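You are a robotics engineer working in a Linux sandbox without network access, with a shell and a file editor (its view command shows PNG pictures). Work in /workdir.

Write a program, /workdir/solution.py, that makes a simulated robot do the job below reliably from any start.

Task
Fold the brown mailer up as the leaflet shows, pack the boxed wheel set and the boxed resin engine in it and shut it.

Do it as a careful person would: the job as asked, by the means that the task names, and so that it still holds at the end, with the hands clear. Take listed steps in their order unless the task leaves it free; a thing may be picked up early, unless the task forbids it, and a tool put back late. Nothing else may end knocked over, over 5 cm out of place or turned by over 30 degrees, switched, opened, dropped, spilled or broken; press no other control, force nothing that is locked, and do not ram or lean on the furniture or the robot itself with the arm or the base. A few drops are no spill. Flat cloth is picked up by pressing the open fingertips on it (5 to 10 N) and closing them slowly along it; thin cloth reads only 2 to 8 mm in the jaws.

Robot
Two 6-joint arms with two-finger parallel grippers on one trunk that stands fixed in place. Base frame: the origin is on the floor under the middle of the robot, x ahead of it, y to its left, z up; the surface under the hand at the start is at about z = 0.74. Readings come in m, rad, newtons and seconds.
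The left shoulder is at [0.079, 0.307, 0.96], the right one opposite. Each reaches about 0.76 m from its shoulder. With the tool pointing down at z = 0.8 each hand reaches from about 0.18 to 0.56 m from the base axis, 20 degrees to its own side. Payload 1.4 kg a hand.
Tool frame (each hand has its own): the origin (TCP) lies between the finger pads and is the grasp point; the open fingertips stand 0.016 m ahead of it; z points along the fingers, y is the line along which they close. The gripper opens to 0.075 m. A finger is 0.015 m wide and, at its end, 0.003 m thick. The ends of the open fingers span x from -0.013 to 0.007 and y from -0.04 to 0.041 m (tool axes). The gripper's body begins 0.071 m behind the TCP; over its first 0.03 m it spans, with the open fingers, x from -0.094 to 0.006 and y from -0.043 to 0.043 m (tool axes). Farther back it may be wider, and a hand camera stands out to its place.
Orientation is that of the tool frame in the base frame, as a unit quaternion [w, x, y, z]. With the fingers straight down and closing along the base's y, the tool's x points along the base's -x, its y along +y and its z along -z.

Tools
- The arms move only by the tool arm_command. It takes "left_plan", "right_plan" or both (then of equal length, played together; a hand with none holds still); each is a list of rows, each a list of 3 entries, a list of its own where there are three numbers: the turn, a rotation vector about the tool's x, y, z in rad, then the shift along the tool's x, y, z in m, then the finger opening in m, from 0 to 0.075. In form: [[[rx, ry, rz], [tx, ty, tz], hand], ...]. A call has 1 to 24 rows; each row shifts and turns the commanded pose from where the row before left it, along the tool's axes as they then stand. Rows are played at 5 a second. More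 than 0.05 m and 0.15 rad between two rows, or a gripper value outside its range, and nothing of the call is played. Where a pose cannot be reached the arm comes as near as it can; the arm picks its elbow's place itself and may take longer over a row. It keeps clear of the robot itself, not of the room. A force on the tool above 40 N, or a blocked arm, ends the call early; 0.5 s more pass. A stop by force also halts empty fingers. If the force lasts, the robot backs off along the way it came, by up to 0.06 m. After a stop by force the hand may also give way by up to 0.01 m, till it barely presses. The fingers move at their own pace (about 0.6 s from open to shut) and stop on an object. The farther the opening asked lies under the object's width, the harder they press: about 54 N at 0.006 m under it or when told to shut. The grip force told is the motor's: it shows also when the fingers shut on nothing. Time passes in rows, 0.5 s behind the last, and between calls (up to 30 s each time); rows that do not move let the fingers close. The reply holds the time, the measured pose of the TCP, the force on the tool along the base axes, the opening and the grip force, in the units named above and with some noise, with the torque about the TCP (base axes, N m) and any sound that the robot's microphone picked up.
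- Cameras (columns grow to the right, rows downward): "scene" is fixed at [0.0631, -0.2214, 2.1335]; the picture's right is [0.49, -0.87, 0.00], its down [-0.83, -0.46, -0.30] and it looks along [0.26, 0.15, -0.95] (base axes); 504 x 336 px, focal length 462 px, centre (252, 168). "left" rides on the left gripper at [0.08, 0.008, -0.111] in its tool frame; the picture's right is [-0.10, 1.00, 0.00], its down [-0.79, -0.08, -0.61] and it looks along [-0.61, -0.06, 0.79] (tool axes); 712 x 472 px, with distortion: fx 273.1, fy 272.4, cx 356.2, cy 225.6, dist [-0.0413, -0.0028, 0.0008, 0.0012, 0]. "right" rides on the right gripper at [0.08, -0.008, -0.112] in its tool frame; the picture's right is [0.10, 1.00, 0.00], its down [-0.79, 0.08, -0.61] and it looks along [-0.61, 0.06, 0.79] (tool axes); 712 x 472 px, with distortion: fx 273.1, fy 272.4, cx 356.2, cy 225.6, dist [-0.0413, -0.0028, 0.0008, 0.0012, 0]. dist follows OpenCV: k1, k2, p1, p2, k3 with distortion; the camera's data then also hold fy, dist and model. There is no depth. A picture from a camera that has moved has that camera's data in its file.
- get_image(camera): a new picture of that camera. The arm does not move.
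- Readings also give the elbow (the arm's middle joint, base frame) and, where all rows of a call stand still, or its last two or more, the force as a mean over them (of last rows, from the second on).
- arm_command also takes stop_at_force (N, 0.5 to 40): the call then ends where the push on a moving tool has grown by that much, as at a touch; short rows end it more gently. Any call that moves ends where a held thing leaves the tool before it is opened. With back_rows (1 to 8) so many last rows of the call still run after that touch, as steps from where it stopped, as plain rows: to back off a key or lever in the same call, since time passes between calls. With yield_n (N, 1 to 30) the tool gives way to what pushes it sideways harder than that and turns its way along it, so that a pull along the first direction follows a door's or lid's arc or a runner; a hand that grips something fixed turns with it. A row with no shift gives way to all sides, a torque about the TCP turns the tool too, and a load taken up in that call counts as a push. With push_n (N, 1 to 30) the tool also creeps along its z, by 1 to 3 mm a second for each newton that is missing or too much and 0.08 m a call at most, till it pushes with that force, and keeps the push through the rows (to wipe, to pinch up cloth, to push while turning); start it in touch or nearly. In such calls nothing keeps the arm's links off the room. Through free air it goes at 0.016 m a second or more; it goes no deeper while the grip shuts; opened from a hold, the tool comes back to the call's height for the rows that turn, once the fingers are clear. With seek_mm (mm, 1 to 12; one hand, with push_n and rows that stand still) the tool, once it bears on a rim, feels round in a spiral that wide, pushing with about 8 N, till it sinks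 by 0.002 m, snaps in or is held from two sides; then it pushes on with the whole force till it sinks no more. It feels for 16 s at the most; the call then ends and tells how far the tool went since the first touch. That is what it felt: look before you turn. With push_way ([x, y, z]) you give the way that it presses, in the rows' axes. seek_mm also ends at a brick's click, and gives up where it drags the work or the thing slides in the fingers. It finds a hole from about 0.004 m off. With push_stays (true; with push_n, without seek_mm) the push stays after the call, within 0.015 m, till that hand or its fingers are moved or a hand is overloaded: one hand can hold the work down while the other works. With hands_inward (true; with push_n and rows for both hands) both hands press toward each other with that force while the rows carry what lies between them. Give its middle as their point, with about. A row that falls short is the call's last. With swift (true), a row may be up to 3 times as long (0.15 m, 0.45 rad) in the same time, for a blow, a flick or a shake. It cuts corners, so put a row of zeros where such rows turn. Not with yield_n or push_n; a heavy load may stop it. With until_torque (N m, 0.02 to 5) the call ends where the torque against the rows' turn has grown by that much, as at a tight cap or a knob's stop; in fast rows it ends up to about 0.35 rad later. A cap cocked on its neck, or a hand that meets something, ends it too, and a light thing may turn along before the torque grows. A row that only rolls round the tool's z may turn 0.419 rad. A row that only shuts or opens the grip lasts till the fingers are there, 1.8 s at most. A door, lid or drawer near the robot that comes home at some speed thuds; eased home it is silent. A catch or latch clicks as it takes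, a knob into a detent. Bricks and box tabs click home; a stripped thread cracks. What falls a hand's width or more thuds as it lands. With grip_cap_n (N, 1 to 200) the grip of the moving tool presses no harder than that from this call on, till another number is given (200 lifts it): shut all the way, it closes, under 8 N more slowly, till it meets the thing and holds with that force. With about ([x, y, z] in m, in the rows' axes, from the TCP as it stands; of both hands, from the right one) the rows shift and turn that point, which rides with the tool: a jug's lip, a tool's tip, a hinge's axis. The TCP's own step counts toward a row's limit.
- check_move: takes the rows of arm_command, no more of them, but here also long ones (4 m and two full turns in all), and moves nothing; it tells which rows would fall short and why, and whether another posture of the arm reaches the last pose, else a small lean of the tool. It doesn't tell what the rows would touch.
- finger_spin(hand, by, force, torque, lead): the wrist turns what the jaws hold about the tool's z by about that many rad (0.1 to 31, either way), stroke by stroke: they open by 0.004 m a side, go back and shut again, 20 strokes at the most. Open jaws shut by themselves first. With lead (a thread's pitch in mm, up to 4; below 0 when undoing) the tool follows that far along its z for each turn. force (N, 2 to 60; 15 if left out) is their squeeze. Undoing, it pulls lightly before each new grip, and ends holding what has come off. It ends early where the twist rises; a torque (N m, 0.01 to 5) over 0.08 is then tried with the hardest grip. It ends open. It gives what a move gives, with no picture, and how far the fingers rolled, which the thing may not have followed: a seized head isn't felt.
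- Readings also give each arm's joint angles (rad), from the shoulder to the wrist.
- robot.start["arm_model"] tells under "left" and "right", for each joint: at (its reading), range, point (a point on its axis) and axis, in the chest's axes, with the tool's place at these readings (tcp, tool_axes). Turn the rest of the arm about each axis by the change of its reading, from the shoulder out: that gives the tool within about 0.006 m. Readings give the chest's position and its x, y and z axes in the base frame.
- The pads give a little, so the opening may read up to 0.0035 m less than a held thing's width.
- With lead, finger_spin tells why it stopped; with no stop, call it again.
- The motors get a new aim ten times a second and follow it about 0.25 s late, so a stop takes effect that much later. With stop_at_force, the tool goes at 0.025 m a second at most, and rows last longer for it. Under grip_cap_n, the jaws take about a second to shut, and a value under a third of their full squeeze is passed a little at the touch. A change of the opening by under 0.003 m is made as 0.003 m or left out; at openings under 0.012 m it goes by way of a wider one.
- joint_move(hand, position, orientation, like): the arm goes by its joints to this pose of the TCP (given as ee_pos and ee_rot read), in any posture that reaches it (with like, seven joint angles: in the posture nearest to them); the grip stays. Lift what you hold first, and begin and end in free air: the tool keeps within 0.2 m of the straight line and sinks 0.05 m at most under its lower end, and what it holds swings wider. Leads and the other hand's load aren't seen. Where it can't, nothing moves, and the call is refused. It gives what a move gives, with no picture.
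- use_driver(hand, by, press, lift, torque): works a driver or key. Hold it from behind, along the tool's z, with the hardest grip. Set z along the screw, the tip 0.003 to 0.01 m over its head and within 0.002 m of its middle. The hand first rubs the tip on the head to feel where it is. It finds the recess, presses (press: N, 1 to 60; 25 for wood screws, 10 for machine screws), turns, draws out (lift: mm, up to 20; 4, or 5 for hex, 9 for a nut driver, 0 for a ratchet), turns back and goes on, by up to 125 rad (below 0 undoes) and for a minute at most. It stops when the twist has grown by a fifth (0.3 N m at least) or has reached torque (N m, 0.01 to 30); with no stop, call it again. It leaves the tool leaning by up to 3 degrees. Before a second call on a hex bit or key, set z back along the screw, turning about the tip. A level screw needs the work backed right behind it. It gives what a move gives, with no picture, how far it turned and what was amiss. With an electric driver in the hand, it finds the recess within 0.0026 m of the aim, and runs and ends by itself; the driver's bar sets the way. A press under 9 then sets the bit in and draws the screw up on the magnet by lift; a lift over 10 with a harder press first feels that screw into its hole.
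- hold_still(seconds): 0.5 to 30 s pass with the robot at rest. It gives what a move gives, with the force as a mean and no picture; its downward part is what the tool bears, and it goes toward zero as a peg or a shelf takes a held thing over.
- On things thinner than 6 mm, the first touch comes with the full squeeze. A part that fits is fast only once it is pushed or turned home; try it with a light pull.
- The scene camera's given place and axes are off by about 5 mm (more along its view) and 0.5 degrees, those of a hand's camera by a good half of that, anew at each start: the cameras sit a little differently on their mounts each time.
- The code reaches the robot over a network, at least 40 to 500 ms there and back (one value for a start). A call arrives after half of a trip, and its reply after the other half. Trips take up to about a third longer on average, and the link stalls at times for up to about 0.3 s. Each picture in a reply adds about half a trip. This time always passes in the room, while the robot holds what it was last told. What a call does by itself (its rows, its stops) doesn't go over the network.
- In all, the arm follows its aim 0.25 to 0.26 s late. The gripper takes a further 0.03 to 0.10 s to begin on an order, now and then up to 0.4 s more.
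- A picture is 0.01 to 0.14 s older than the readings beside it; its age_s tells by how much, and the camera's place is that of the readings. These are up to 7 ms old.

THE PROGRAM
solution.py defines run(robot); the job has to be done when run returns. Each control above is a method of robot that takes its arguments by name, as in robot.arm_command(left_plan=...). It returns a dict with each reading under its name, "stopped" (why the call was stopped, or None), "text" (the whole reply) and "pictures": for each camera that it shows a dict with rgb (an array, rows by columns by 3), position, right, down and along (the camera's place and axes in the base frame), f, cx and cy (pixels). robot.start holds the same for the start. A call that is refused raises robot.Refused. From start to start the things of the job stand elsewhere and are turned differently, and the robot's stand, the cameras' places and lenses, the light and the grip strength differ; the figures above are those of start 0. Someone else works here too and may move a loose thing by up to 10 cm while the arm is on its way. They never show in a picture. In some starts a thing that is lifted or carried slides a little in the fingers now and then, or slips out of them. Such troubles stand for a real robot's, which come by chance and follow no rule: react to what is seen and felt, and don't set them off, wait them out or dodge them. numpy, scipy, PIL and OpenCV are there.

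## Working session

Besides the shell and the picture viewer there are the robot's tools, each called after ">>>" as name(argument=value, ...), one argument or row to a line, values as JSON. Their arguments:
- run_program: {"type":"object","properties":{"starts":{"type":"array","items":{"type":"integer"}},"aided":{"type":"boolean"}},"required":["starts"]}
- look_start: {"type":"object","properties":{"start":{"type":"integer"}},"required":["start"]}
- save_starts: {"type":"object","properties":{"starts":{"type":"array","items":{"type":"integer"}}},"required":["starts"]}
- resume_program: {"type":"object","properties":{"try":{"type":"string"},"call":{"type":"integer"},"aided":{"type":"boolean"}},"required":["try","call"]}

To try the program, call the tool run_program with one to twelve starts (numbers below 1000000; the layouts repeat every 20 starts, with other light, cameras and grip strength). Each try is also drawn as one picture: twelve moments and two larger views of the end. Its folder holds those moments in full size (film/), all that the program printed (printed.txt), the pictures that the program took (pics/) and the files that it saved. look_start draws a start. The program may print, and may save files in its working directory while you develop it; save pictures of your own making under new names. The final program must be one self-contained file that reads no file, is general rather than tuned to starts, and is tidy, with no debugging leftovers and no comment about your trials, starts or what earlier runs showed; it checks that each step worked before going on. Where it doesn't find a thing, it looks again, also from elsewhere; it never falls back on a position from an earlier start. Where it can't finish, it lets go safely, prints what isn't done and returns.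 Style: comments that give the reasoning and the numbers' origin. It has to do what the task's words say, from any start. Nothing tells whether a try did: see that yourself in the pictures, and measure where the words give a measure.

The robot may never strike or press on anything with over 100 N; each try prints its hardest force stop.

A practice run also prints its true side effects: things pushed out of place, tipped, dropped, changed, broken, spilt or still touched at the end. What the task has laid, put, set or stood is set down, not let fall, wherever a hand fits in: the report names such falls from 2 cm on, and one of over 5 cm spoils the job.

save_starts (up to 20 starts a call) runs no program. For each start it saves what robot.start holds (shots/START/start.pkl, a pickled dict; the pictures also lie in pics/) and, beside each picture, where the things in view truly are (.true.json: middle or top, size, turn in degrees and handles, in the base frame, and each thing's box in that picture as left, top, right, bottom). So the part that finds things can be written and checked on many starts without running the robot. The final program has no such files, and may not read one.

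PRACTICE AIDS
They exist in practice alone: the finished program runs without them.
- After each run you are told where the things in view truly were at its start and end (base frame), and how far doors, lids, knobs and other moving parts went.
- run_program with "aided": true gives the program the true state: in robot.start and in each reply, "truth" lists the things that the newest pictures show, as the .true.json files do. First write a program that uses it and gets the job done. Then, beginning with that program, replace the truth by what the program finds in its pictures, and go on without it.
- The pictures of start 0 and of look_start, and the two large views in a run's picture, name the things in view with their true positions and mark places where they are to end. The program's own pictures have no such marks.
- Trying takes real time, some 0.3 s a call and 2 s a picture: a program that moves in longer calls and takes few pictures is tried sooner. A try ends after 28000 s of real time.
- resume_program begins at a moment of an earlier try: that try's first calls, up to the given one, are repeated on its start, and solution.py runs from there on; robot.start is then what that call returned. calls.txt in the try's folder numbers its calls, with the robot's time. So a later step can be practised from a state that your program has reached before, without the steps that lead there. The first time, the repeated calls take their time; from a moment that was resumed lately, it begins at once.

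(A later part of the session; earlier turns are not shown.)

```bash
cd /workdir && cat src/a_geom.py
```

```text
"""Fold a roll-end mailer as its leaflet shows, pack two boxed items in it and shut it.

Three facts shape the program.

* The hands lie some millimetres and degrees from where they are read. So the flat blank serves as a chart:
  pictures of it from the working postures give each arm's errors (Calibration).
* The joints are soft. A push is made by commanding each joint ahead of its place, by the torque that the push
  takes over the joint's stiffness (Arm.lead). So every pose can carry a force.
* A crease springs back to about 0.565 of the farthest angle that it was bent to. So each panel is bent well past
  where it should rest: 116 degrees leave an ear at 65, 137 leave a wall at 77, 164 leave a wing at 93.

The mailer is modelled as a tree of rigid panels. After every piece of work its place and fold angles are fitted to
the hand cameras' pictures (Sighting), and the work is repeated until that fit shows it done (Workbench.step).
"""
import itertools
import re
from contextlib import suppress
from typing import NamedTuple

import cv2
import numpy as np
from scipy.linalg import block_diag
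from scipy.ndimage import gaussian_filter1d
from scipy.spatial.transform import Rotation

HANDS = ("left", "right")
SIDE = {"left": 1, "right": -1}
OTHER = {"left": "right", "right": "left"}
MM = 0.001
TABLE = 0.74                             # height of the table top; the calibration refers each arm to it
OPEN = 0.075                             # widest opening of the fingers
DOWN = np.diag([-1.0, 1.0, -1.0])        # tool axes with the fingers straight down, closing along y
CAMERA = np.array([0.08, 0.0, -0.111])   # a hand camera's place in its tool frame


# --------------------------------------------------------------------------- geometry

def turn(vector):
    """Rotation matrix of a rotation vector."""
    return cv2.Rodrigues(np.asarray(vector, float))[0]


def rot(axis, degrees):
    return turn(np.eye(3)["xyz".index(axis)] * np.radians(degrees))


def rotvec(matrix):
    return Rotation.from_matrix(matrix).as_rotvec()


def unit(v):
    return v / (np.linalg.norm(v, axis=-1, keepdims=True) + 1e-12)


def limited(v, most):
    return v * min(1, most / (np.linalg.norm(v) + 1e-12))


def dot(a, b):
    return (a * b).sum(-1)


def apply(matrices, vectors):
    return np.einsum("...ij,...j->...i", matrices, vectors)


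def pointing(azimuth, tilt=0, roll=0):
    """Tool axes with the fingers `tilt` degrees off straight down toward `azimuth`; unrolled, the camera trails."""
    return rot("z", azimuth) @ rot("y", -tilt) @ rot("z", roll) @ DOWN


def toward(dx, dy, camera):
    """Tool axes with the fingers slanting by dx and dy degrees toward x and y, and the camera at azimuth `camera`."""
    z = unit(np.array([*np.tan(np.radians([dx, dy])), -1]))
    return turn(unit(np.cross([0, 0, -1], z)) * np.arccos(-z[2])) @ rot("z", camera + 180) @ DOWN


def edgewise(azimuth, camera):
    """Tool axes with the fingers in a panel's plane toward `azimuth`, the camera to their left (1) or right (-1)."""
    return pointing(azimuth, 90, -90 * camera)


def read_pose(reply, hand):
    w, x, y, z = reply[hand + "_ee_rot"]
    return np.array(reply[hand + "_ee_pos"]), Rotation.from_quat([x, y, z, w]).as_matrix()


class Arm:
    """Kinematics of one arm, and a linear model of how its true pose differs from the read one."""

    JOINTS = [0, 1, 3, 4, 5, 6]                              # the third of the seven readings never moves
    STIFFNESS = np.array([80, 80, 80, 10, 10, 10])           # N m / rad: motor torque over the joint's lag
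    DRAG = np.radians([0.17, 0.4, 0.35, 0.25, 0.25, 0.28])   # friction leaves a joint this far behind its command
    USUAL = np.array([0, 0.2, 1.6, 1.3, 1.57, 0])            # elbow up, fingers down
    # Spread of the error terms: six joint zeros, sag of four joints, shift and tilt of the arm's foot.
    # The wrist takes most of the 2 to 6 degrees by which the hands are said to be off.
    SPREAD = np.r_[np.radians([0.7, 1.0, 1.0, 3.5, 3.0, 3.0]), np.radians([0.5, 0.4, 0.6, 0.6]),
                   0.013, 0.011, 0.008, np.radians([0.8, 1.2])]

    def __init__(self, model, chest):
        j = self.JOINTS
        self.q0 = np.array(model["at"])[j]
        self.limits = np.array(model["range"])[j]
        self.points = np.array(model["point"])[j] + chest
        self.axes = unit(np.array(model["axis"])[j])
        self.tcp = np.array(model["tcp"]) + chest
        self.tool = turn(rotvec(np.array(model["tool_axes"]).T))

    def forward(self, q):
        """TCP, tool axes, and a point and the direction of each joint's axis."""
        R, t, points, axes = np.eye(3), np.zeros(3), [], []
        for point, axis, angle in zip(self.points, self.axes, q - self.q0):
            points.append(R @ point + t)
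            axes.append(R @ axis)
            R = R @ turn(axis * angle)
            t = points[-1] - R @ point
        return R @ self.tcp + t, R @ self.tool, np.array(points), np.array(axes)

    def inverse(self, p, R, q):
        """Joint angles for a pose, starting from q, and by how much (m) they miss it.

        A degree counts as one millimetre only, so at a joint's end the hand leans and keeps its place."""
        low, high = (self.limits + [0.03, -0.03]).T
        for _ in range(30):
            p1, R1, points, axes = self.forward(q)
            miss = np.r_[p - p1, 0.057 * rotvec(R @ R1.T)]
            J = np.vstack([np.cross(axes, p1 - points).T, 0.057 * axes.T])
            # Damped least squares; a joint that would pass its end is left out and the step worked out again.
            for _ in range(3):
                step = np.linalg.solve(J.T @ J + 5e-5 * np.eye(6), J.T @ miss)
                blocked = (step > 0) & (q >= high) | (step < 0) & (q <= low)
                if not blocked.any():
                    break
                J = J * ~blocked
            if np.abs(step).max() < 2e-4:
                break
            q = np.clip(q + step * min(1.0, 0.4 / np.abs(step).max()), low, high)
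        return q, np.linalg.norm(miss)

    def jacobian(self, q, at):
        """Shift of the point `at` and turn of the tool for each joint's turn."""
        _, _, points, axes = self.forward(q)
        return np.vstack([np.cross(axes, at - points).T, axes.T])

    def lead(self, q, at, force):
        """The joint angles to command so that the soft arm stands at q and pushes with `force` at `at`."""
        q = q + force @ self.jacobian(q, at)[:3] / self.STIFFNESS
        return np.clip(q, self.limits[:, 0] + 0.03, self.limits[:, 1] - 0.03)

    def error_basis(self, q, at):
        """Shift of the point `at` and turn of the tool for each error term."""
        _, R, points, axes = self.forward(q)
        J = self.jacobian(q, at)
        # A joint sags with the lever of the hand's weight, here as a share of the longest lever.
        lever = dot(axes, np.cross(points[5] - points, [0, 0, -1.0]))[1:5] / [0.45, 0.3, 0.11, 0.04]
        tilt = np.vstack([np.cross(np.eye(3)[:2], at - points[0]).T, np.eye(3)[:, :2]])
        return np.hstack([J, J[:, 1:5] * lever, np.eye(6)[:, :3], tilt])


# --------------------------------------------------------------------------- the mailer

# Mailer frame: origin on the table under the middle of the bottom, x toward the lid, y to the left.
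# Sizes in mm, as measured on the flat blank.
CARD = 2.8
HALF_X, HALF_Y, WALL = 56.5, 93.3, 63.0


def _panels():
    """name: (parent, point on the crease, its axis, outline); a fold counts positive inward."""
    def both(points):
        return points + [(x, -y) for x, y in points[::-1]]

    panels = {
        "bottom": (None, (0, 0), (0, 0), both([(-56.5, 93.3), (56.5, 93.3)])),
        "front": ("bottom", (-56.5, 0), (0, 1), both([(-119.4, 90), (-56.5, 90)])),
        "back": ("bottom", (56.5, 0), (0, -1), both([(56.5, 90), (119.4, 90)])),
        "lid": ("back", (119.4, 0), (0, -1), both([(119.4, 83), (229.2, 83)])),
        "flap": ("lid", (229.2, 0), (0, -1), both([(229.2, 78.7), (264, 78.7), (274, 76), (281.3, 68.7), (284, 58.7)])),
    }
    ear = [(58.5, 90), (58.5, 140), (62, 143.5), (100.5, 143.5), (114, 120), (117, 90)]
    wing = [(121, 83), (123, 91.5), (130.5, 106), (144, 120), (166, 136.3), (201.5, 136.3), (219, 83)]
    for hand, s in SIDE.items():
        for name, parent, y0, outline in (
                ("front ear", "front", 90, [(-x, y) for x, y in ear]),
                ("back ear", "back", 90, ear),
                ("outer", "bottom", 93.3, [(-56.5, 93.3), (-56.5, 156.3), (56.5, 156.3), (56.5, 93.3)]),
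                ("top", hand + " outer", 156.3, [(-54, 156.3), (-53.5, 163.1), (53.5, 163.1), (54, 156.3)]),
                ("inner", hand + " top", 163.1, [(-53.5, 163.1), (-50.5, 225), (50.5, 225), (53.5, 163.1)]),
                ("wing", "lid", 83, wing)):
            panels[f"{hand} {name}"] = (parent, (0, s * y0), (s, 0), [(x, s * y) for x, y in outline])
    return panels


PANELS = _panels()
NAMES = list(PANELS)


def panel_name(hand, name):
    """The full name of a panel; of a pair, the one on that hand's side."""
    name = name.replace("_", " ")
    return name if name in PANELS else f"{hand} {name}"


def _sides(name):
    """(start, end, outward normal) of each side of a panel's outline, in m."""
    corners = np.array([(x, y, 0) for x, y in PANELS[name][3]]) * MM
    for a, b in zip(corners, np.roll(corners, -1, 0)):
        normal = unit(np.cross(b - a, [0, 0, 1]))
        yield a, b, normal * np.sign(normal @ (a - corners.mean(0)))


def _marks():
    """Points every 4 mm along cut edges and creases: panel, place, outward normal, is-crease."""
    def on_crease(point, name):
        _, (x, y), axis, outline = PANELS[name]
        k = 1 if axis[0] else 0
        ends = [c[1 - k] for c in outline if c[k] == (x, y)[k]]
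        return abs(point[k] / MM - (x, y)[k]) < 0.1 and min(ends) - 8 < point[1 - k] / MM < max(ends) + 8

    rows = []
    for i, name in enumerate(NAMES):
        children = [n for n in NAMES if PANELS[n][0] == name]
        for a, b, normal in _sides(name):
            count = int(np.linalg.norm(b - a) / 0.004)
            for share in (np.arange(count if count > 1 else 0) + 0.5) / max(count, 1):
                point = a + (b - a) * share
                if not any(on_crease(point, child) for child in children):
                    rows.append((i, point, normal, i > 0 and on_crease(point, name)))
    return [np.array(column) for column in zip(*rows)]


MARK_PANEL, MARK_AT, MARK_NORMAL, MARK_CREASE = _marks()
# Each panel drawn on the flat blank, one cell to the mm: SHAPES[panel, y + 300, x + 300].
SHAPES = np.array([cv2.fillPoly(np.zeros((600, 600), np.uint8), [np.round(np.add(outline, 300)).astype(np.int32)], 1) > 0
                   for *_, outline in PANELS.values()])
PIVOTS = np.array([(*point, 0) for _, point, _, _ in PANELS.values()]) * MM
# The bottom's "hinge" is the upright axis, so that the yaw is handled like a fold.
HINGES = np.array([(*axis, parent is None) for parent, _, axis, _ in PANELS.values()], float)


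def _carried(name, by):
    """Whether a panel moves when the panel `by` is folded."""
    return name is not None and (name == by or _carried(PANELS[name][0], by))


CARRIES = np.array([[_carried(name, by) for name in NAMES] for by in NAMES])


class Mailer:
    """state: x, y, yaw, then the fold angle (rad) of each panel but the bottom. mailer[name] is in degrees."""

    def __init__(self, x, y, yaw):
        self.state = np.r_[x, y, yaw, np.zeros(len(NAMES) - 1)]

    @staticmethod
    def index(name):
        return 2 + NAMES.index(name)

    def __getitem__(self, name):
        return float(np.degrees(self.state[self.index(name)]))

    def __setitem__(self, name, degrees):
        self.state[self.index(name)] = np.radians(degrees)

    @staticmethod
    def of(state):
        """A mailer in that state; with several states in rows, the geometry is worked out for all at once."""
        mailer = Mailer(0, 0, 0)
        mailer.state = state
        return mailer

    def moved(self, change):
        return Mailer.of(self.state + change)

    def folded(self, hand, **folds):
        other = self.moved(0)
        for name, degrees in folds.items():
            other[panel_name(hand, name)] = degrees
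        return other

    @property
    def axes(self):
        return turn([0, 0, self.state[2]])

    @property
    def origin(self):
        return np.array([self.state[0], self.state[1], TABLE])

    def frames(self):
        """For each panel the turn and shift that take its flat mid-plane to the base frame."""
        turns = self.state[..., 2:, None] * HINGES
        Rs = Rotation.from_rotvec(turns.reshape(-1, 3)).as_matrix().reshape(*turns.shape, 3)
        ts = PIVOTS - apply(Rs, PIVOTS)
        ts[..., 0, :2], ts[..., 0, 2] = self.state[..., :2], TABLE + CARD / 2 * MM
        for i, name in enumerate(NAMES[1:], 1):
            k = NAMES.index(PANELS[name][0])
            ts[..., i, :] = ts[..., k, :] + apply(Rs[..., k, :, :], ts[..., i, :])
            Rs[..., i, :, :] = Rs[..., k, :, :] @ Rs[..., i, :, :]
        return Rs, ts

    def marks(self, k=slice(None)):
        """Place, outward normal and face normal of the marks k."""
        Rs, ts = self.frames()
        R = Rs[..., MARK_PANEL[k], :, :]
        return apply(R, MARK_AT[k]) + ts[..., MARK_PANEL[k], :], apply(R, MARK_NORMAL[k]), R[..., 2]

    def cover(self, eye, points):
        """Whether a panel hides each point from `eye`, and whether the line of sight meets any panel at all."""
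        Rs, ts = (part.astype(np.float32) for part in self.frames())
        start = (eye - ts).astype(np.float32)[..., None, :] @ Rs
        ray = (points - eye).astype(np.float32)[..., None, :, :] @ Rs
        share = -start[..., 2] / (ray[..., 2] + 1e-9)
        x, y = (np.clip((start[..., i] + ray[..., i] * share) / MM + 300.5, 0, 599).astype(np.int32) for i in (0, 1))
        meets = SHAPES.take((np.arange(len(NAMES), dtype=np.int32)[:, None] * 600 + y) * 600 + x) & (share > 0)
        return (meets & ((1 - share) * np.abs(ray[..., 2]) > 2 * MM)).any(-2), meets.any(-2)

    def motion(self, k, at):
        """How the marks k move with each entry of the state: (marks, state, 3)."""
        Rs, ts = self.frames()
        turning = np.cross(apply(Rs, HINGES), at[:, None] - apply(Rs, PIVOTS) - ts) * CARRIES.T[MARK_PANEL[k], :, None]
        return np.hstack([np.tile(np.eye(3)[:2], (len(k), 1, 1)), turning])


class Item(NamedTuple):
    """One of the boxes to pack: its size (mm), its paint, and where it lies, with its length along `yaw`."""
    name: str
    size: tuple
    paint: int
    origin: np.ndarray = None
    yaw: float = 0.0

    @property
    def axes(self):
        return turn([0, 0, self.yaw])


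YELLOW, GREEN = 1, -1
ITEMS = Item("wheel set", (85, 48, 19), YELLOW), Item("resin engine", (75, 45, 18), GREEN)
```

```bash
cd /workdir && cat src/b_vision.py
```

```text
# --------------------------------------------------------------------------- pictures

# How an edge shows: as a step to the brighter ground, as a step between two panels, as a thin dark
# line (the cut face) or as a wide, faint one (a flat crease).
RIM, INNER, CUT, CREASE, HIDDEN = range(5)
SOUND = 0.66   # a right fit finds edges at 0.7 to 0.8 of its marks, a misplaced one at about 0.4


def blur(image, width):
    return cv2.GaussianBlur(image, (0, 0), width)


def edge_field(image, faint, usable, width, surround):
    """Cosine and sine of twice the slope's direction, which makes both signs of an edge alike.

    Slopes under `faint` count little, and taking off the surround's mean removes the wood's grain."""
    down, right = np.gradient(image)
    field = np.dstack([right ** 2 - down ** 2, 2 * right * down]) * (usable / (right ** 2 + down ** 2 + faint ** 2))[..., None]
    return (blur(field, width) - blur(field, surround)) * usable[..., None]


class View:
    """A picture with its camera; `q` and `tool` are the readings of the arm that carries it."""

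    # Corners of a finger (mm, tool frame, y from its pad): the tip, the foot and the palm.
    FINGER = np.array([(x, y, z) for xs, ys, z in (((-8, 5), (0, 3), 16), ((-88, 7), (0, 23), -58), ((-94, 7), (0, 30), -95))
                       for x in xs for y in ys]) * MM

    def __init__(self, name, picture, q=None, tool=None, opening=0):
        self.name, self.q, self.tool = name, q, tool
        self.rgb = np.asarray(picture["rgb"])
        self.focal = np.array([picture["f"], picture.get("fy", picture["f"])])
        self.centre = np.array([picture["cx"], picture["cy"]]) - 0.5
        self.dist = np.asarray(picture.get("dist", np.zeros(5)), float)
        axes = np.array([picture["right"], picture["down"], picture["along"]]).T
        self.told = np.array(picture["position"], float), turn(rotvec(axes))
        self.eye, self.axes = self.told
        colour = self.rgb.astype(np.float32)
        self.log = np.log((colour[..., 0] + colour[..., 1]) / 2 + 8)
        # Card and wood are warm in colour, and the card is the redder one. The robot is dark grey.
        red, green, blue = np.log(blur(colour, 1) + 3).transpose(2, 0, 1)
        self.warm = red - blue > 0.25
        self.hue = (red - green - 0.45 * (green - blue)) * self.warm
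        # In the paint of the two boxes green exceeds the other colours by about 0.8, in wood and card by under 0.2.
        self.paint = np.int16(np.sign(red - green) * (2 * green - red - blue > 0.45) * (green > np.log(24)))
        self.clear = np.ones(red.shape, np.uint8)
        for side in (-1, 1) if tool else ():
            corners = tool[0] + (self.FINGER + [0, opening / 2, 0]) * [1, side, 1] @ tool[1].T
            cv2.fillConvexPoly(self.clear, cv2.convexHull(self.project(corners).astype(np.int32)), 0)
        robot = cv2.morphologyEx(np.uint8((red - blue < 0.35) & (red < np.log(110))), cv2.MORPH_OPEN, np.ones((5, 5)))
        self.usable = cv2.erode(self.clear * (1 - robot), np.ones((9, 9)))
        self.fields = {}

    def correct(self, twist):
        """Put the camera at its told pose, shifted and turned by twist."""
        self.eye, self.axes = self.told[0] + twist[:3], turn(twist[3:]) @ self.told[1]

    def project(self, points):
        """Pixels of points; those out of the lens's field go far off the picture."""
        c = (points - self.eye) @ self.axes
        xy = c[..., :2] / np.maximum(c[..., 2:], 1e-3)
        x, y, r2 = xy[..., 0], xy[..., 1], dot(xy, xy)
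        k1, k2, p1, p2, k3 = self.dist
        gain = 1 + r2 * (k1 + r2 * (k2 + r2 * k3))
        bent = np.stack([x * gain + 2 * p1 * x * y + p2 * (r2 + 2 * x * x),
                         y * gain + p1 * (r2 + 2 * y * y) + 2 * p2 * x * y], -1)
        return np.where(((r2 < 4) & (c[..., 2] > 0.01))[..., None], bent * self.focal + self.centre, -1000.0)

    @staticmethod
    def sample(image, pixels, how=cv2.INTER_LINEAR):
        grid = pixels.astype(np.float32).reshape(pixels.shape[0], -1, 2)
        return cv2.remap(image, grid, None, how).reshape(pixels.shape[:-1] + image.shape[2:])

    def outline(self, mailer, k=slice(None)):
        """The marks k as they would show: place, pixel, outward direction in the picture, and kind of edge."""
        at, normal, face = mailer.marks(k)
        hidden, backed = mailer.cover(self.eye, at + 1.5 * MM * normal)
        sight = unit(self.eye - at)
        cut = (dot(sight, normal) > 0.12) & ~MARK_CREASE[k]
        flat = MARK_CREASE[k] & (np.abs(mailer.state[..., 2 + MARK_PANEL[k]]) < 0.5)
        at = at + face * (np.sign(dot(sight, face)) * ~cut * CARD / 2 * MM)[..., None]
        pixel = self.project(at)
        along = unit(self.project(at + np.cross(face, normal) * MM) - pixel)
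        across = along[..., ::-1] * [-1, 1] * np.sign(dot(sight, face))[..., None]
        return at, pixel, across, np.select([hidden, cut, flat, backed], [HIDDEN, CUT, CREASE, INNER], RIM)

    def evidence(self, mailer, reach):
        """How much the picture looks like an edge at up to `reach` pixels across each visible mark."""
        outline = self.outline(mailer)
        k = np.flatnonzero(outline[3] != HIDDEN)
        at, pixel, across, kind = (part[k] for part in outline)
        offsets = np.arange(-reach - 6, reach + 6.1, 0.5)
        line = pixel[:, None] + offsets[:, None] * across[:, None]
        along = across[:, None, ::-1] * [1, -1]
        profile = np.mean([self.sample(self.log, line + i * along) for i in (-1.5, -0.5, 0.5, 1.5)], 0)
        usable = self.sample(self.usable, line, cv2.INTER_NEAREST)
        usable = cv2.erode(usable, np.ones((1, 9), np.uint8))
        step = gaussian_filter1d(profile, 1.6, order=1) * 6
        thin = gaussian_filter1d(profile, 2.2, order=2) * 14
        wide = gaussian_filter1d(profile, 4.0, order=2) * 60
        strength = np.choose(kind[:, None], [step, np.abs(step), thin, wide])
        strength = np.tanh(np.maximum(strength, 0) / 0.15) * usable
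        return k, at, pixel, across, offsets[12:-12], strength[:, 12:-12], usable[:, len(offsets) // 2] > 0

    def field(self, width):
        """Edge direction and the slope of the hue at each pixel, smeared over `width` pixels."""
        if width not in self.fields:
            edges = edge_field(blur(self.log, 0.9), 0.02, self.usable, width, 3 * width + 3)
            redder = np.dstack(np.gradient(blur(self.hue, width + 0.5))[::-1]) * (width + 0.5)
            self.fields[width] = np.dstack([edges, redder])
        return self.fields[width]

    def score(self, mailer, k, width):
        """A quick measure of how well the marks k lie on edges, for many states of the mailer at once."""
        at, pixel, across, kind = self.outline(mailer, k)
        field, (c, s) = self.sample(self.field(width), pixel), np.moveaxis(across, -1, 0)
        edge = (field[..., 0] * (c * c - s * s) + field[..., 1] * 2 * c * s) * (1 + width / 2)
        redder = np.tanh(-dot(field[..., 2:], across) / 0.015) * (kind == RIM)
        return ((edge + 0.5 * redder - 0.2) * (kind != HIDDEN) * self.sample(self.usable, pixel, cv2.INTER_NEAREST)).sum(-1)

    def slopes(self, mailer, k, at, pixel, across):
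        """Pixels that each mark moves across its edge with the camera's twist and the mailer's state."""
        g = np.stack([dot(self.project(at + e * 1e-4) - pixel, across) for e in np.eye(3)], 1) / 1e-4
        g[np.abs(g).max(1) > 1e5] = 0
        return np.hstack([dot(mailer.motion(k, at), g[:, None]), -g, -np.cross(at - self.eye, g)])


def fit(views, mailer, mean, cov, start=None, widths=(8, 5, 3, 2, 1.4, 1.2)):
    """Fit [change of the mailer's state, each camera's twist], with a Gaussian prior, to the pictures' edges.

    Returns the values, the pictures' information on them and how well each visible mark found an edge."""
    z, size = (mean if start is None else start).copy(), len(mailer.state)
    for width in widths:
        shape, rows = mailer.moved(z[:size]), []
        for i, view in enumerate(views):
            view.correct(z[size + 6 * i:][:6])
            k, at, pixel, across, offsets, strength, usable = view.evidence(shape, int(2.5 * width) + 1)
            slopes = view.slopes(shape, k, at, pixel, across)
            slopes = np.hstack([slopes[:, :size], np.kron(np.eye(len(views))[i], slopes[:, size:])])
            rows.append((slopes, strength, usable))
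        J, strength, usable = map(np.concatenate, zip(*rows))
        before, after = np.roll(strength, 1, 1), np.roll(strength, -1, 1)
        peaks = ((strength >= before) & (strength > after)) * strength ** 2
        places = offsets + np.clip((before - after) / 4 / np.minimum(before + after - 2 * strength, -1e-9), -0.25, 0.25)
        z0 = z
        for _ in range(5):
            pull = peaks * np.exp(-0.5 * ((places - (J @ (z - z0))[:, None]) / width) ** 2)
            total = pull.sum(1)
            found = total / (total + 0.1)
            # Neighbouring marks err alike, so about ten of them count as one measurement.
            weighted = J.T * found / (10 * width ** 2)
            info = weighted @ J
            target = weighted @ ((pull * places).sum(1) / (total + 1e-9) + J @ (z0 - mean))
            z = mean + cov @ np.linalg.solve(info @ cov + np.eye(len(z)), target)
    for view, twist in zip(views, z[size:].reshape(-1, 6)):
        view.correct(twist)
    return z, info, found[usable]


def plane(xs, ys, height):
    """A grid of points `height` mm above the table."""
    return np.stack(np.broadcast_arrays(xs[:, None], ys, TABLE + height * MM), -1)


def search_blank(view):
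    """The likeliest (x, y, yaw) of the flat blank, by matching edge directions on the table's plane."""
    cell = 0.003
    xs, ys = np.arange(-0.1, 0.9, cell), np.arange(-0.65, 0.65, cell)
    pixels = view.project(plane(xs, ys, CARD))
    flat = blur(view.sample(blur(view.log, 0.7), pixels), 0.8)
    warm = cv2.morphologyEx(np.uint8(view.warm), cv2.MORPH_CLOSE, np.ones((5, 5)))
    usable = cv2.erode(view.sample(view.usable * warm, pixels, cv2.INTER_NEAREST), np.ones((7, 7)))
    spectrum = np.fft.fft2(edge_field(flat, 0.015, usable, 1.2, 6) @ [-1, 1j], (360, 450))
    best = (-np.inf,)
    for yaw in np.radians(np.arange(-60, 61, 2.5)):
        R = turn([0, 0, yaw])
        cells = np.round(MARK_AT @ R.T / cell).astype(int)
        pattern = np.zeros(spectrum.shape, complex)
        pattern[cells[:, 0], cells[:, 1]] = (MARK_NORMAL @ R.T @ [1, 1j, 0]) ** 2
        match = np.fft.ifft2(spectrum * np.conj(np.fft.fft2(pattern))).real[:len(xs), :len(ys)]
        i, j = np.unravel_index(match.argmax(), match.shape)
        best = max(best, (match[i, j], xs[i], ys[j], yaw))
    return best


def find_item(view, kind, mailer, floor=0):
    """The box of this kind, lying `floor` mm above the table, and the share of its outline that it is seen to fill."""
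    top = floor + kind.size[2]
    grid = plane(np.arange(0.1, 0.85, 0.004), np.arange(-0.7, 0.7, 0.004), top)
    density = cv2.blur(np.float32(view.sample(view.paint, view.project(grid), cv2.INTER_NEAREST) == kind.paint), (15, 15))
    if density.max() < 0.08:
        return None, 0
    x, y, z = middle = grid[np.unravel_index(density.argmax(), density.shape)]
    grid = plane(x + np.arange(-110, 111) * MM, y + np.arange(-110, 111) * MM, top)
    paint, warm, clear = (view.sample(image, view.project(grid), cv2.INTER_NEAREST)
                          for image in (view.paint, np.uint8(view.warm), view.clear))
    known = clear * ~mailer.cover(view.eye, grid.reshape(-1, 3))[0].reshape(clear.shape)
    # The paint counts fully, the box's blue stripe by half, and whatever else shows counts against.
    painted, box = (cv2.morphologyEx(np.uint8(part), cv2.MORPH_CLOSE, np.ones((7, 7))) > 0
                    for part in (paint == kind.paint, (paint == kind.paint) | (paint == 0) & (known > warm)))
    worth = np.float32(np.select([painted, box, known > 0], [1, 0.5, -1]))
    corners = np.array(list(itertools.product((-0.5, 0.5), (-0.5, 0.5), (-1, 0)))) * kind.size * MM
    best = (-np.inf,)
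    for yaw in np.radians(np.arange(-90, 90, 2)):
        rays = middle + corners @ turn([0, 0, yaw]).T - view.eye
        cells = np.round((view.eye + rays * (z - view.eye[2]) / rays[:, 2:] - middle)[:, 1::-1] / MM).astype(np.int32)
        outline = cv2.fillConvexPoly(np.zeros((141, 141), np.float32), cv2.convexHull(cells + 70), 1)
        _, share, _, (j, i) = cv2.minMaxLoc(cv2.matchTemplate(worth, outline / outline.sum(), cv2.TM_CCORR))
        best = max(best, (share * outline.sum(), share, i - 40, j - 40, yaw))
    _, share, i, j, yaw = best
    return kind._replace(origin=np.array([x + i * MM, y + j * MM, TABLE]), yaw=yaw), share


def find_fingertip(view, expected):
    """The pixel of a dark fingertip before a bright ground near `expected`, or None."""
    u, v = np.round(expected).astype(int) - 24
    zoom = 4
    patch = cv2.resize(view.rgb[v:v + 48, u:u + 48, 0].astype(np.float32), None, fx=zoom, fy=zoom)
    dark, ground = np.percentile(patch, 3), np.median(patch[:20 * zoom])
    _, labels, stats, _ = cv2.connectedComponentsWithStats((patch < (dark + ground) / 2).astype(np.uint8))
    if ground < 2 * dark or len(stats) < 2:
        return None
    rows, columns = np.nonzero(labels == 1 + stats[1:, cv2.CC_STAT_AREA].argmax())
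    top = rows < rows.min() + 3 * zoom
    # The top three rows of a clean tip are four to seven pixels wide.
    if rows.min() == 0 or not 9 < top.sum() / zoom ** 2 < 24 or (rows < rows.min() + 10 * zoom).sum() > 130 * zoom ** 2:
        return None
    return np.array([u, v - 1.7]) + (np.array([columns[top].mean(), rows[top].mean()]) + 0.5) / zoom - 0.5


class Calibration:
    """A Kalman filter over the arms' errors, the cameras' mounts and the flat blank's place."""

    ARM = {"left": slice(0, 15), "right": slice(15, 30)}
    MOUNT = {"left": slice(30, 36), "right": slice(36, 42), "scene": slice(42, 48)}
    PLACE = slice(48, 51)
    PLAY = np.radians([0.2, 0.15, 0.15, 0.25, 0.25, 0.35])   # backlash, anew in each picture
    FINGERTIPS = np.array([[0.005, -0.0398, 0.0165], [0.005, 0.0398, 0.0165]])

    def __init__(self, arms):
        self.arms = arms
        mount = np.r_[[0.003] * 3, [0.005] * 3]
        self.x = np.zeros(51)
        self.cov = np.diag(np.r_[Arm.SPREAD, Arm.SPREAD, mount, mount, 2.5 * mount, 0, 0, 0] ** 2)

    def basis(self, view):
        """The camera's twist for each entry of the state, and the covariance of the rest of it."""
        A, play = np.zeros((6, 51)), np.zeros((6, 6))
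        if view.name == "scene":
            A[:, self.MOUNT["scene"]] = np.eye(6)
        else:
            arm = self.arms[view.name]
            A[:, self.ARM[view.name]] = arm.error_basis(view.q, view.told[0])
            A[:, self.MOUNT[view.name]] = np.kron(np.eye(2), view.tool[1])
            play = arm.jacobian(view.q, view.told[0]) * self.PLAY
        return A, play @ play.T

    def error(self, hand, q):
        """Shift and turn from the read pose of a hand to its true one."""
        p, R, _, _ = self.arms[hand].forward(q)
        lever = R @ CAMERA       # the model was fitted at the camera
        twist = self.arms[hand].error_basis(q, p + lever) @ self.x[self.ARM[hand]]
        return twist[:3] + lever - turn(twist[3:]) @ lever, turn(twist[3:])

    def learn_mount(self, view):
        """Where the open fingertips show in the picture tells how the camera sits on the hand."""
        p, R = view.tool
        tips = p + self.FINGERTIPS @ R.T

        def pixels(mount):
            view.correct(np.kron(np.eye(2), R) @ mount)
            return view.project(tips).ravel()

        expected = pixels(np.zeros(6))
        seen = [find_fingertip(view, e) for e in expected.reshape(2, 2)]
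        if any(s is None for s in seen):
            return False
        H = np.zeros((4, 51))
        H[:, self.MOUNT[view.name]] = np.array([pixels(e * 1e-3) - expected for e in np.eye(6)]).T / 1e-3
        surprise = np.ravel(seen) - expected - H @ self.x
        S = H @ self.cov @ H.T + 0.4 ** 2 * np.eye(4)
        if surprise @ np.linalg.solve(S, surprise) > 25:
            return False
        gain = self.cov @ H.T @ np.linalg.inv(S)
        self.x, self.cov = self.x + gain @ surprise, self.cov - gain @ S @ gain.T
        return True

    def anew(self, place):
        """The filter's state and covariance with the blank taken to lie roughly at `place`."""
        known = slice(self.PLACE.start)
        return np.r_[self.x[known], place], block_diag(self.cov[known, known], np.diag([0.03, 0.03, 0.08]) ** 2)

    def learn(self, view, x, cov):
        """Update x and cov by a picture of the flat blank, and adopt them if the blank is found in it."""
        blank, (camera, play) = Mailer(0, 0, 0), self.basis(view)
        A = np.zeros((len(blank.state) + 6, len(x)))
        A[:3, self.PLACE], A[-6:] = np.eye(3), camera
        mean, spread = A @ x, A @ cov @ A.T
        spread[-6:, -6:] += play
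        results = [fit([view], blank, mean, spread, start) for start in first_guesses(view, blank, mean, spread)]
        z, info, support = max(results, key=lambda result: result[2].sum())
        if support.sum() < max(0.5 * len(support), 100):
            view.correct(mean[-6:])
            return False
        free = np.r_[:3, -6:0]
        A, spread, info = A[free], spread[free][:, free], info[free][:, free]
        gain = cov @ A.T @ np.linalg.inv(spread)
        shrink = spread - np.linalg.inv(np.linalg.inv(spread) + info)
        self.x, self.cov = x + gain @ (z - mean)[free], cov - gain @ shrink @ gain.T
        return True


def first_guesses(view, mailer, mean, cov, count=3):
    """The prior's mean, and those of many draws from the prior that put the most marks on edges."""
    view.correct(mean[-6:])
    shape = mailer.moved(mean[:-6])
    reach = 60
    k, at, pixel, across, _, strength, _ = view.evidence(shape, reach)
    J = view.slopes(shape, k, at, pixel, across)
    values, vectors = np.linalg.eigh(cov)
    root = vectors * np.sqrt(np.maximum(values, 0))
    random = np.random.default_rng(0)
    draws = random.standard_normal((3000, len(mean)))
    for width, jitter in ((4, 0.3), (3, 0.15), (2, 0.08), (1.5, 0)):
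        soft = gaussian_filter1d(strength, 2 * width) - gaussian_filter1d(strength, 8 * width)
        soft[:, [0, -1]] = 0
        cells = np.clip(2 * (draws @ (J @ root).T + reach) + 0.5, 0, 4 * reach).astype(int)
        draws = draws[np.argsort(-soft[np.arange(len(k)), cells].sum(1))[:40]]
        if jitter:
            draws = np.repeat(draws, 50, 0) + jitter * random.standard_normal((2000, len(mean)))
    return [mean] + [mean + root @ d for d in draws[:count * 8:8]]


class Fit(NamedTuple):
    """How well a state of the mailer fits the pictures, the share of its marks that found an edge, and the cameras' twists."""
    worth: float
    support: float
    state: np.ndarray
    twists: np.ndarray

    def __gt__(self, other):
        return self.worth > other.worth


class Sighting:
    """Finds the mailer's place and folds in a pair of pictures, from how it stood and how it should stand now."""

    def __init__(self, views, calibration, before, expected, firm):
        self.views, self.before, self.expected = views, before, expected
        self.free = np.array([name not in firm for name in NAMES[1:]])
        self.change = expected.state - before.state
        # Folds that were not worked on keep their angle within a few degrees; the narrow tops hardly show theirs.
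        folds = [0.02 if name.endswith("top") else 0.06 for name in NAMES[1:]]
        self.spread = np.r_[0.05, 0.05, 0.3, (folds + 0.15 * np.abs(self.change[3:])) * self.free]
        bases = [calibration.basis(view) for view in views]
        self.twists = np.concatenate([A @ calibration.x for A, _ in bases])
        self.cov = block_diag(np.diag(self.spread ** 2), *(A @ calibration.cov @ A.T + play for A, play in bases))
        self.aim(self.twists)
        self.random = np.random.default_rng(0)

    def aim(self, twists):
        for view, twist in zip(self.views, twists.reshape(-1, 6)):
            view.correct(twist)

    def scores(self, states, k, width):
        return np.concatenate([sum(view.score(Mailer.of(batch), k, width) for view in self.views)
                               for batch in np.array_split(states, 1 + len(states) // 100)])

    def refine(self, state, widths=(4, 2.5, 1.6, 1.2)):
        """The nearest good fit."""
        size = len(state)
        z, _, support = fit(self.views, Mailer.of(state), np.r_[np.zeros(size), self.twists], self.cov, widths=widths)
        state = state + z[:size]
        worth = self.scores(state[None], slice(None), 1.2)[0] - self.cost(state)
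        self.aim(self.twists)
        return Fit(worth, support.sum() / max(len(support), 100), state, z[size:])

    def cost(self, states):
        """What the pictures must gain to make us believe in folds other than the expected ones."""
        off = (states - self.expected.state)[..., 3:]
        beyond = np.abs(off + self.change[3:] / 2) - np.abs(self.change[3:]) / 2
        return (5 * np.abs(off) + 20 * np.maximum(beyond, 0)).sum(-1)

    def place(self, state, reach, count):
        """The best place for this shape of the mailer, by drawing at random and closing in on the best draws."""
        states = np.tile(state, (count, 1))
        states[:, :3] += self.random.uniform(-1, 1, (count, 3)) * reach - self.random.uniform(0, 1, (count, 1)) ** 3 * self.change[:3]
        for width, jitter in ((4, 0.005), (4, 0.003), (2, 0.0015), (2, 0)):
            states = states[np.argsort(-self.scores(states, slice(None, None, 9), width))[:12 + count // 150]]
            if jitter:
                states = np.repeat(states, 8, 0)
                states[:, :3] += self.random.normal(0, jitter, (len(states), 3)) * [1, 1, 7]
        return states[0]

    def swing(self, state, i):
        """The state with the fold of panel i at its best other angle, and how much better that fits."""
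        angles = np.radians(np.arange(-36, 141, 3))
        k = np.flatnonzero(CARRIES[i, MARK_PANEL])[::2]
        states = np.tile(state, (len(angles) + 1, 1))
        states[1:, 2 + i] = angles
        sunk = Mailer.of(states).marks(k)[0][..., 2].min(1) < TABLE - 0.004
        worth = 2 * self.scores(states, k, 2) - self.cost(states) - 1000 * sunk
        worth[1:][np.abs(angles - state[2 + i]) < 0.1] = -np.inf
        j = 1 + worth[1:].argmax()
        return states[j], worth[j] - worth[0]

    def refold(self, best):
        """Swing each fold through its range, with the folds that it carries, and keep what fits the pictures better."""
        folds = [i for i in np.flatnonzero(self.free) + 1 if not NAMES[i].endswith("top")]
        for i in folds:
            self.aim(best.twists)
            state, gain = self.swing(best.state, i)
            for child in [j for j in folds if j != i and CARRIES[i, j] and abs(state - best.state).max() > 0.2]:
                other, more = self.swing(state, child)
                if more > 0:
                    state, gain = other, gain + more
            if gain > -3:
                best = max(best, self.refine(state))
        return best

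    def solve(self):
        """Look near the expected place first, then as far as the mailer may have been moved."""
        expected, before = self.expected.state, self.before.state
        best = self.refold(max(self.refine(expected), self.refine(self.place(expected, (0.02, 0.02, 0.12), 300))))
        for reach, count in (((0.06, 0.06, 0.3), 1500), ((0.12, 0.12, 0.5), 6000)):
            if best.support < SOUND:
                shapes = expected, np.r_[expected[:3], before[3:]]
                best = max(best, self.refold(max(self.refine(self.place(shape, reach, count)) for shape in shapes)))
        self.aim(best.twists)
        return best
```

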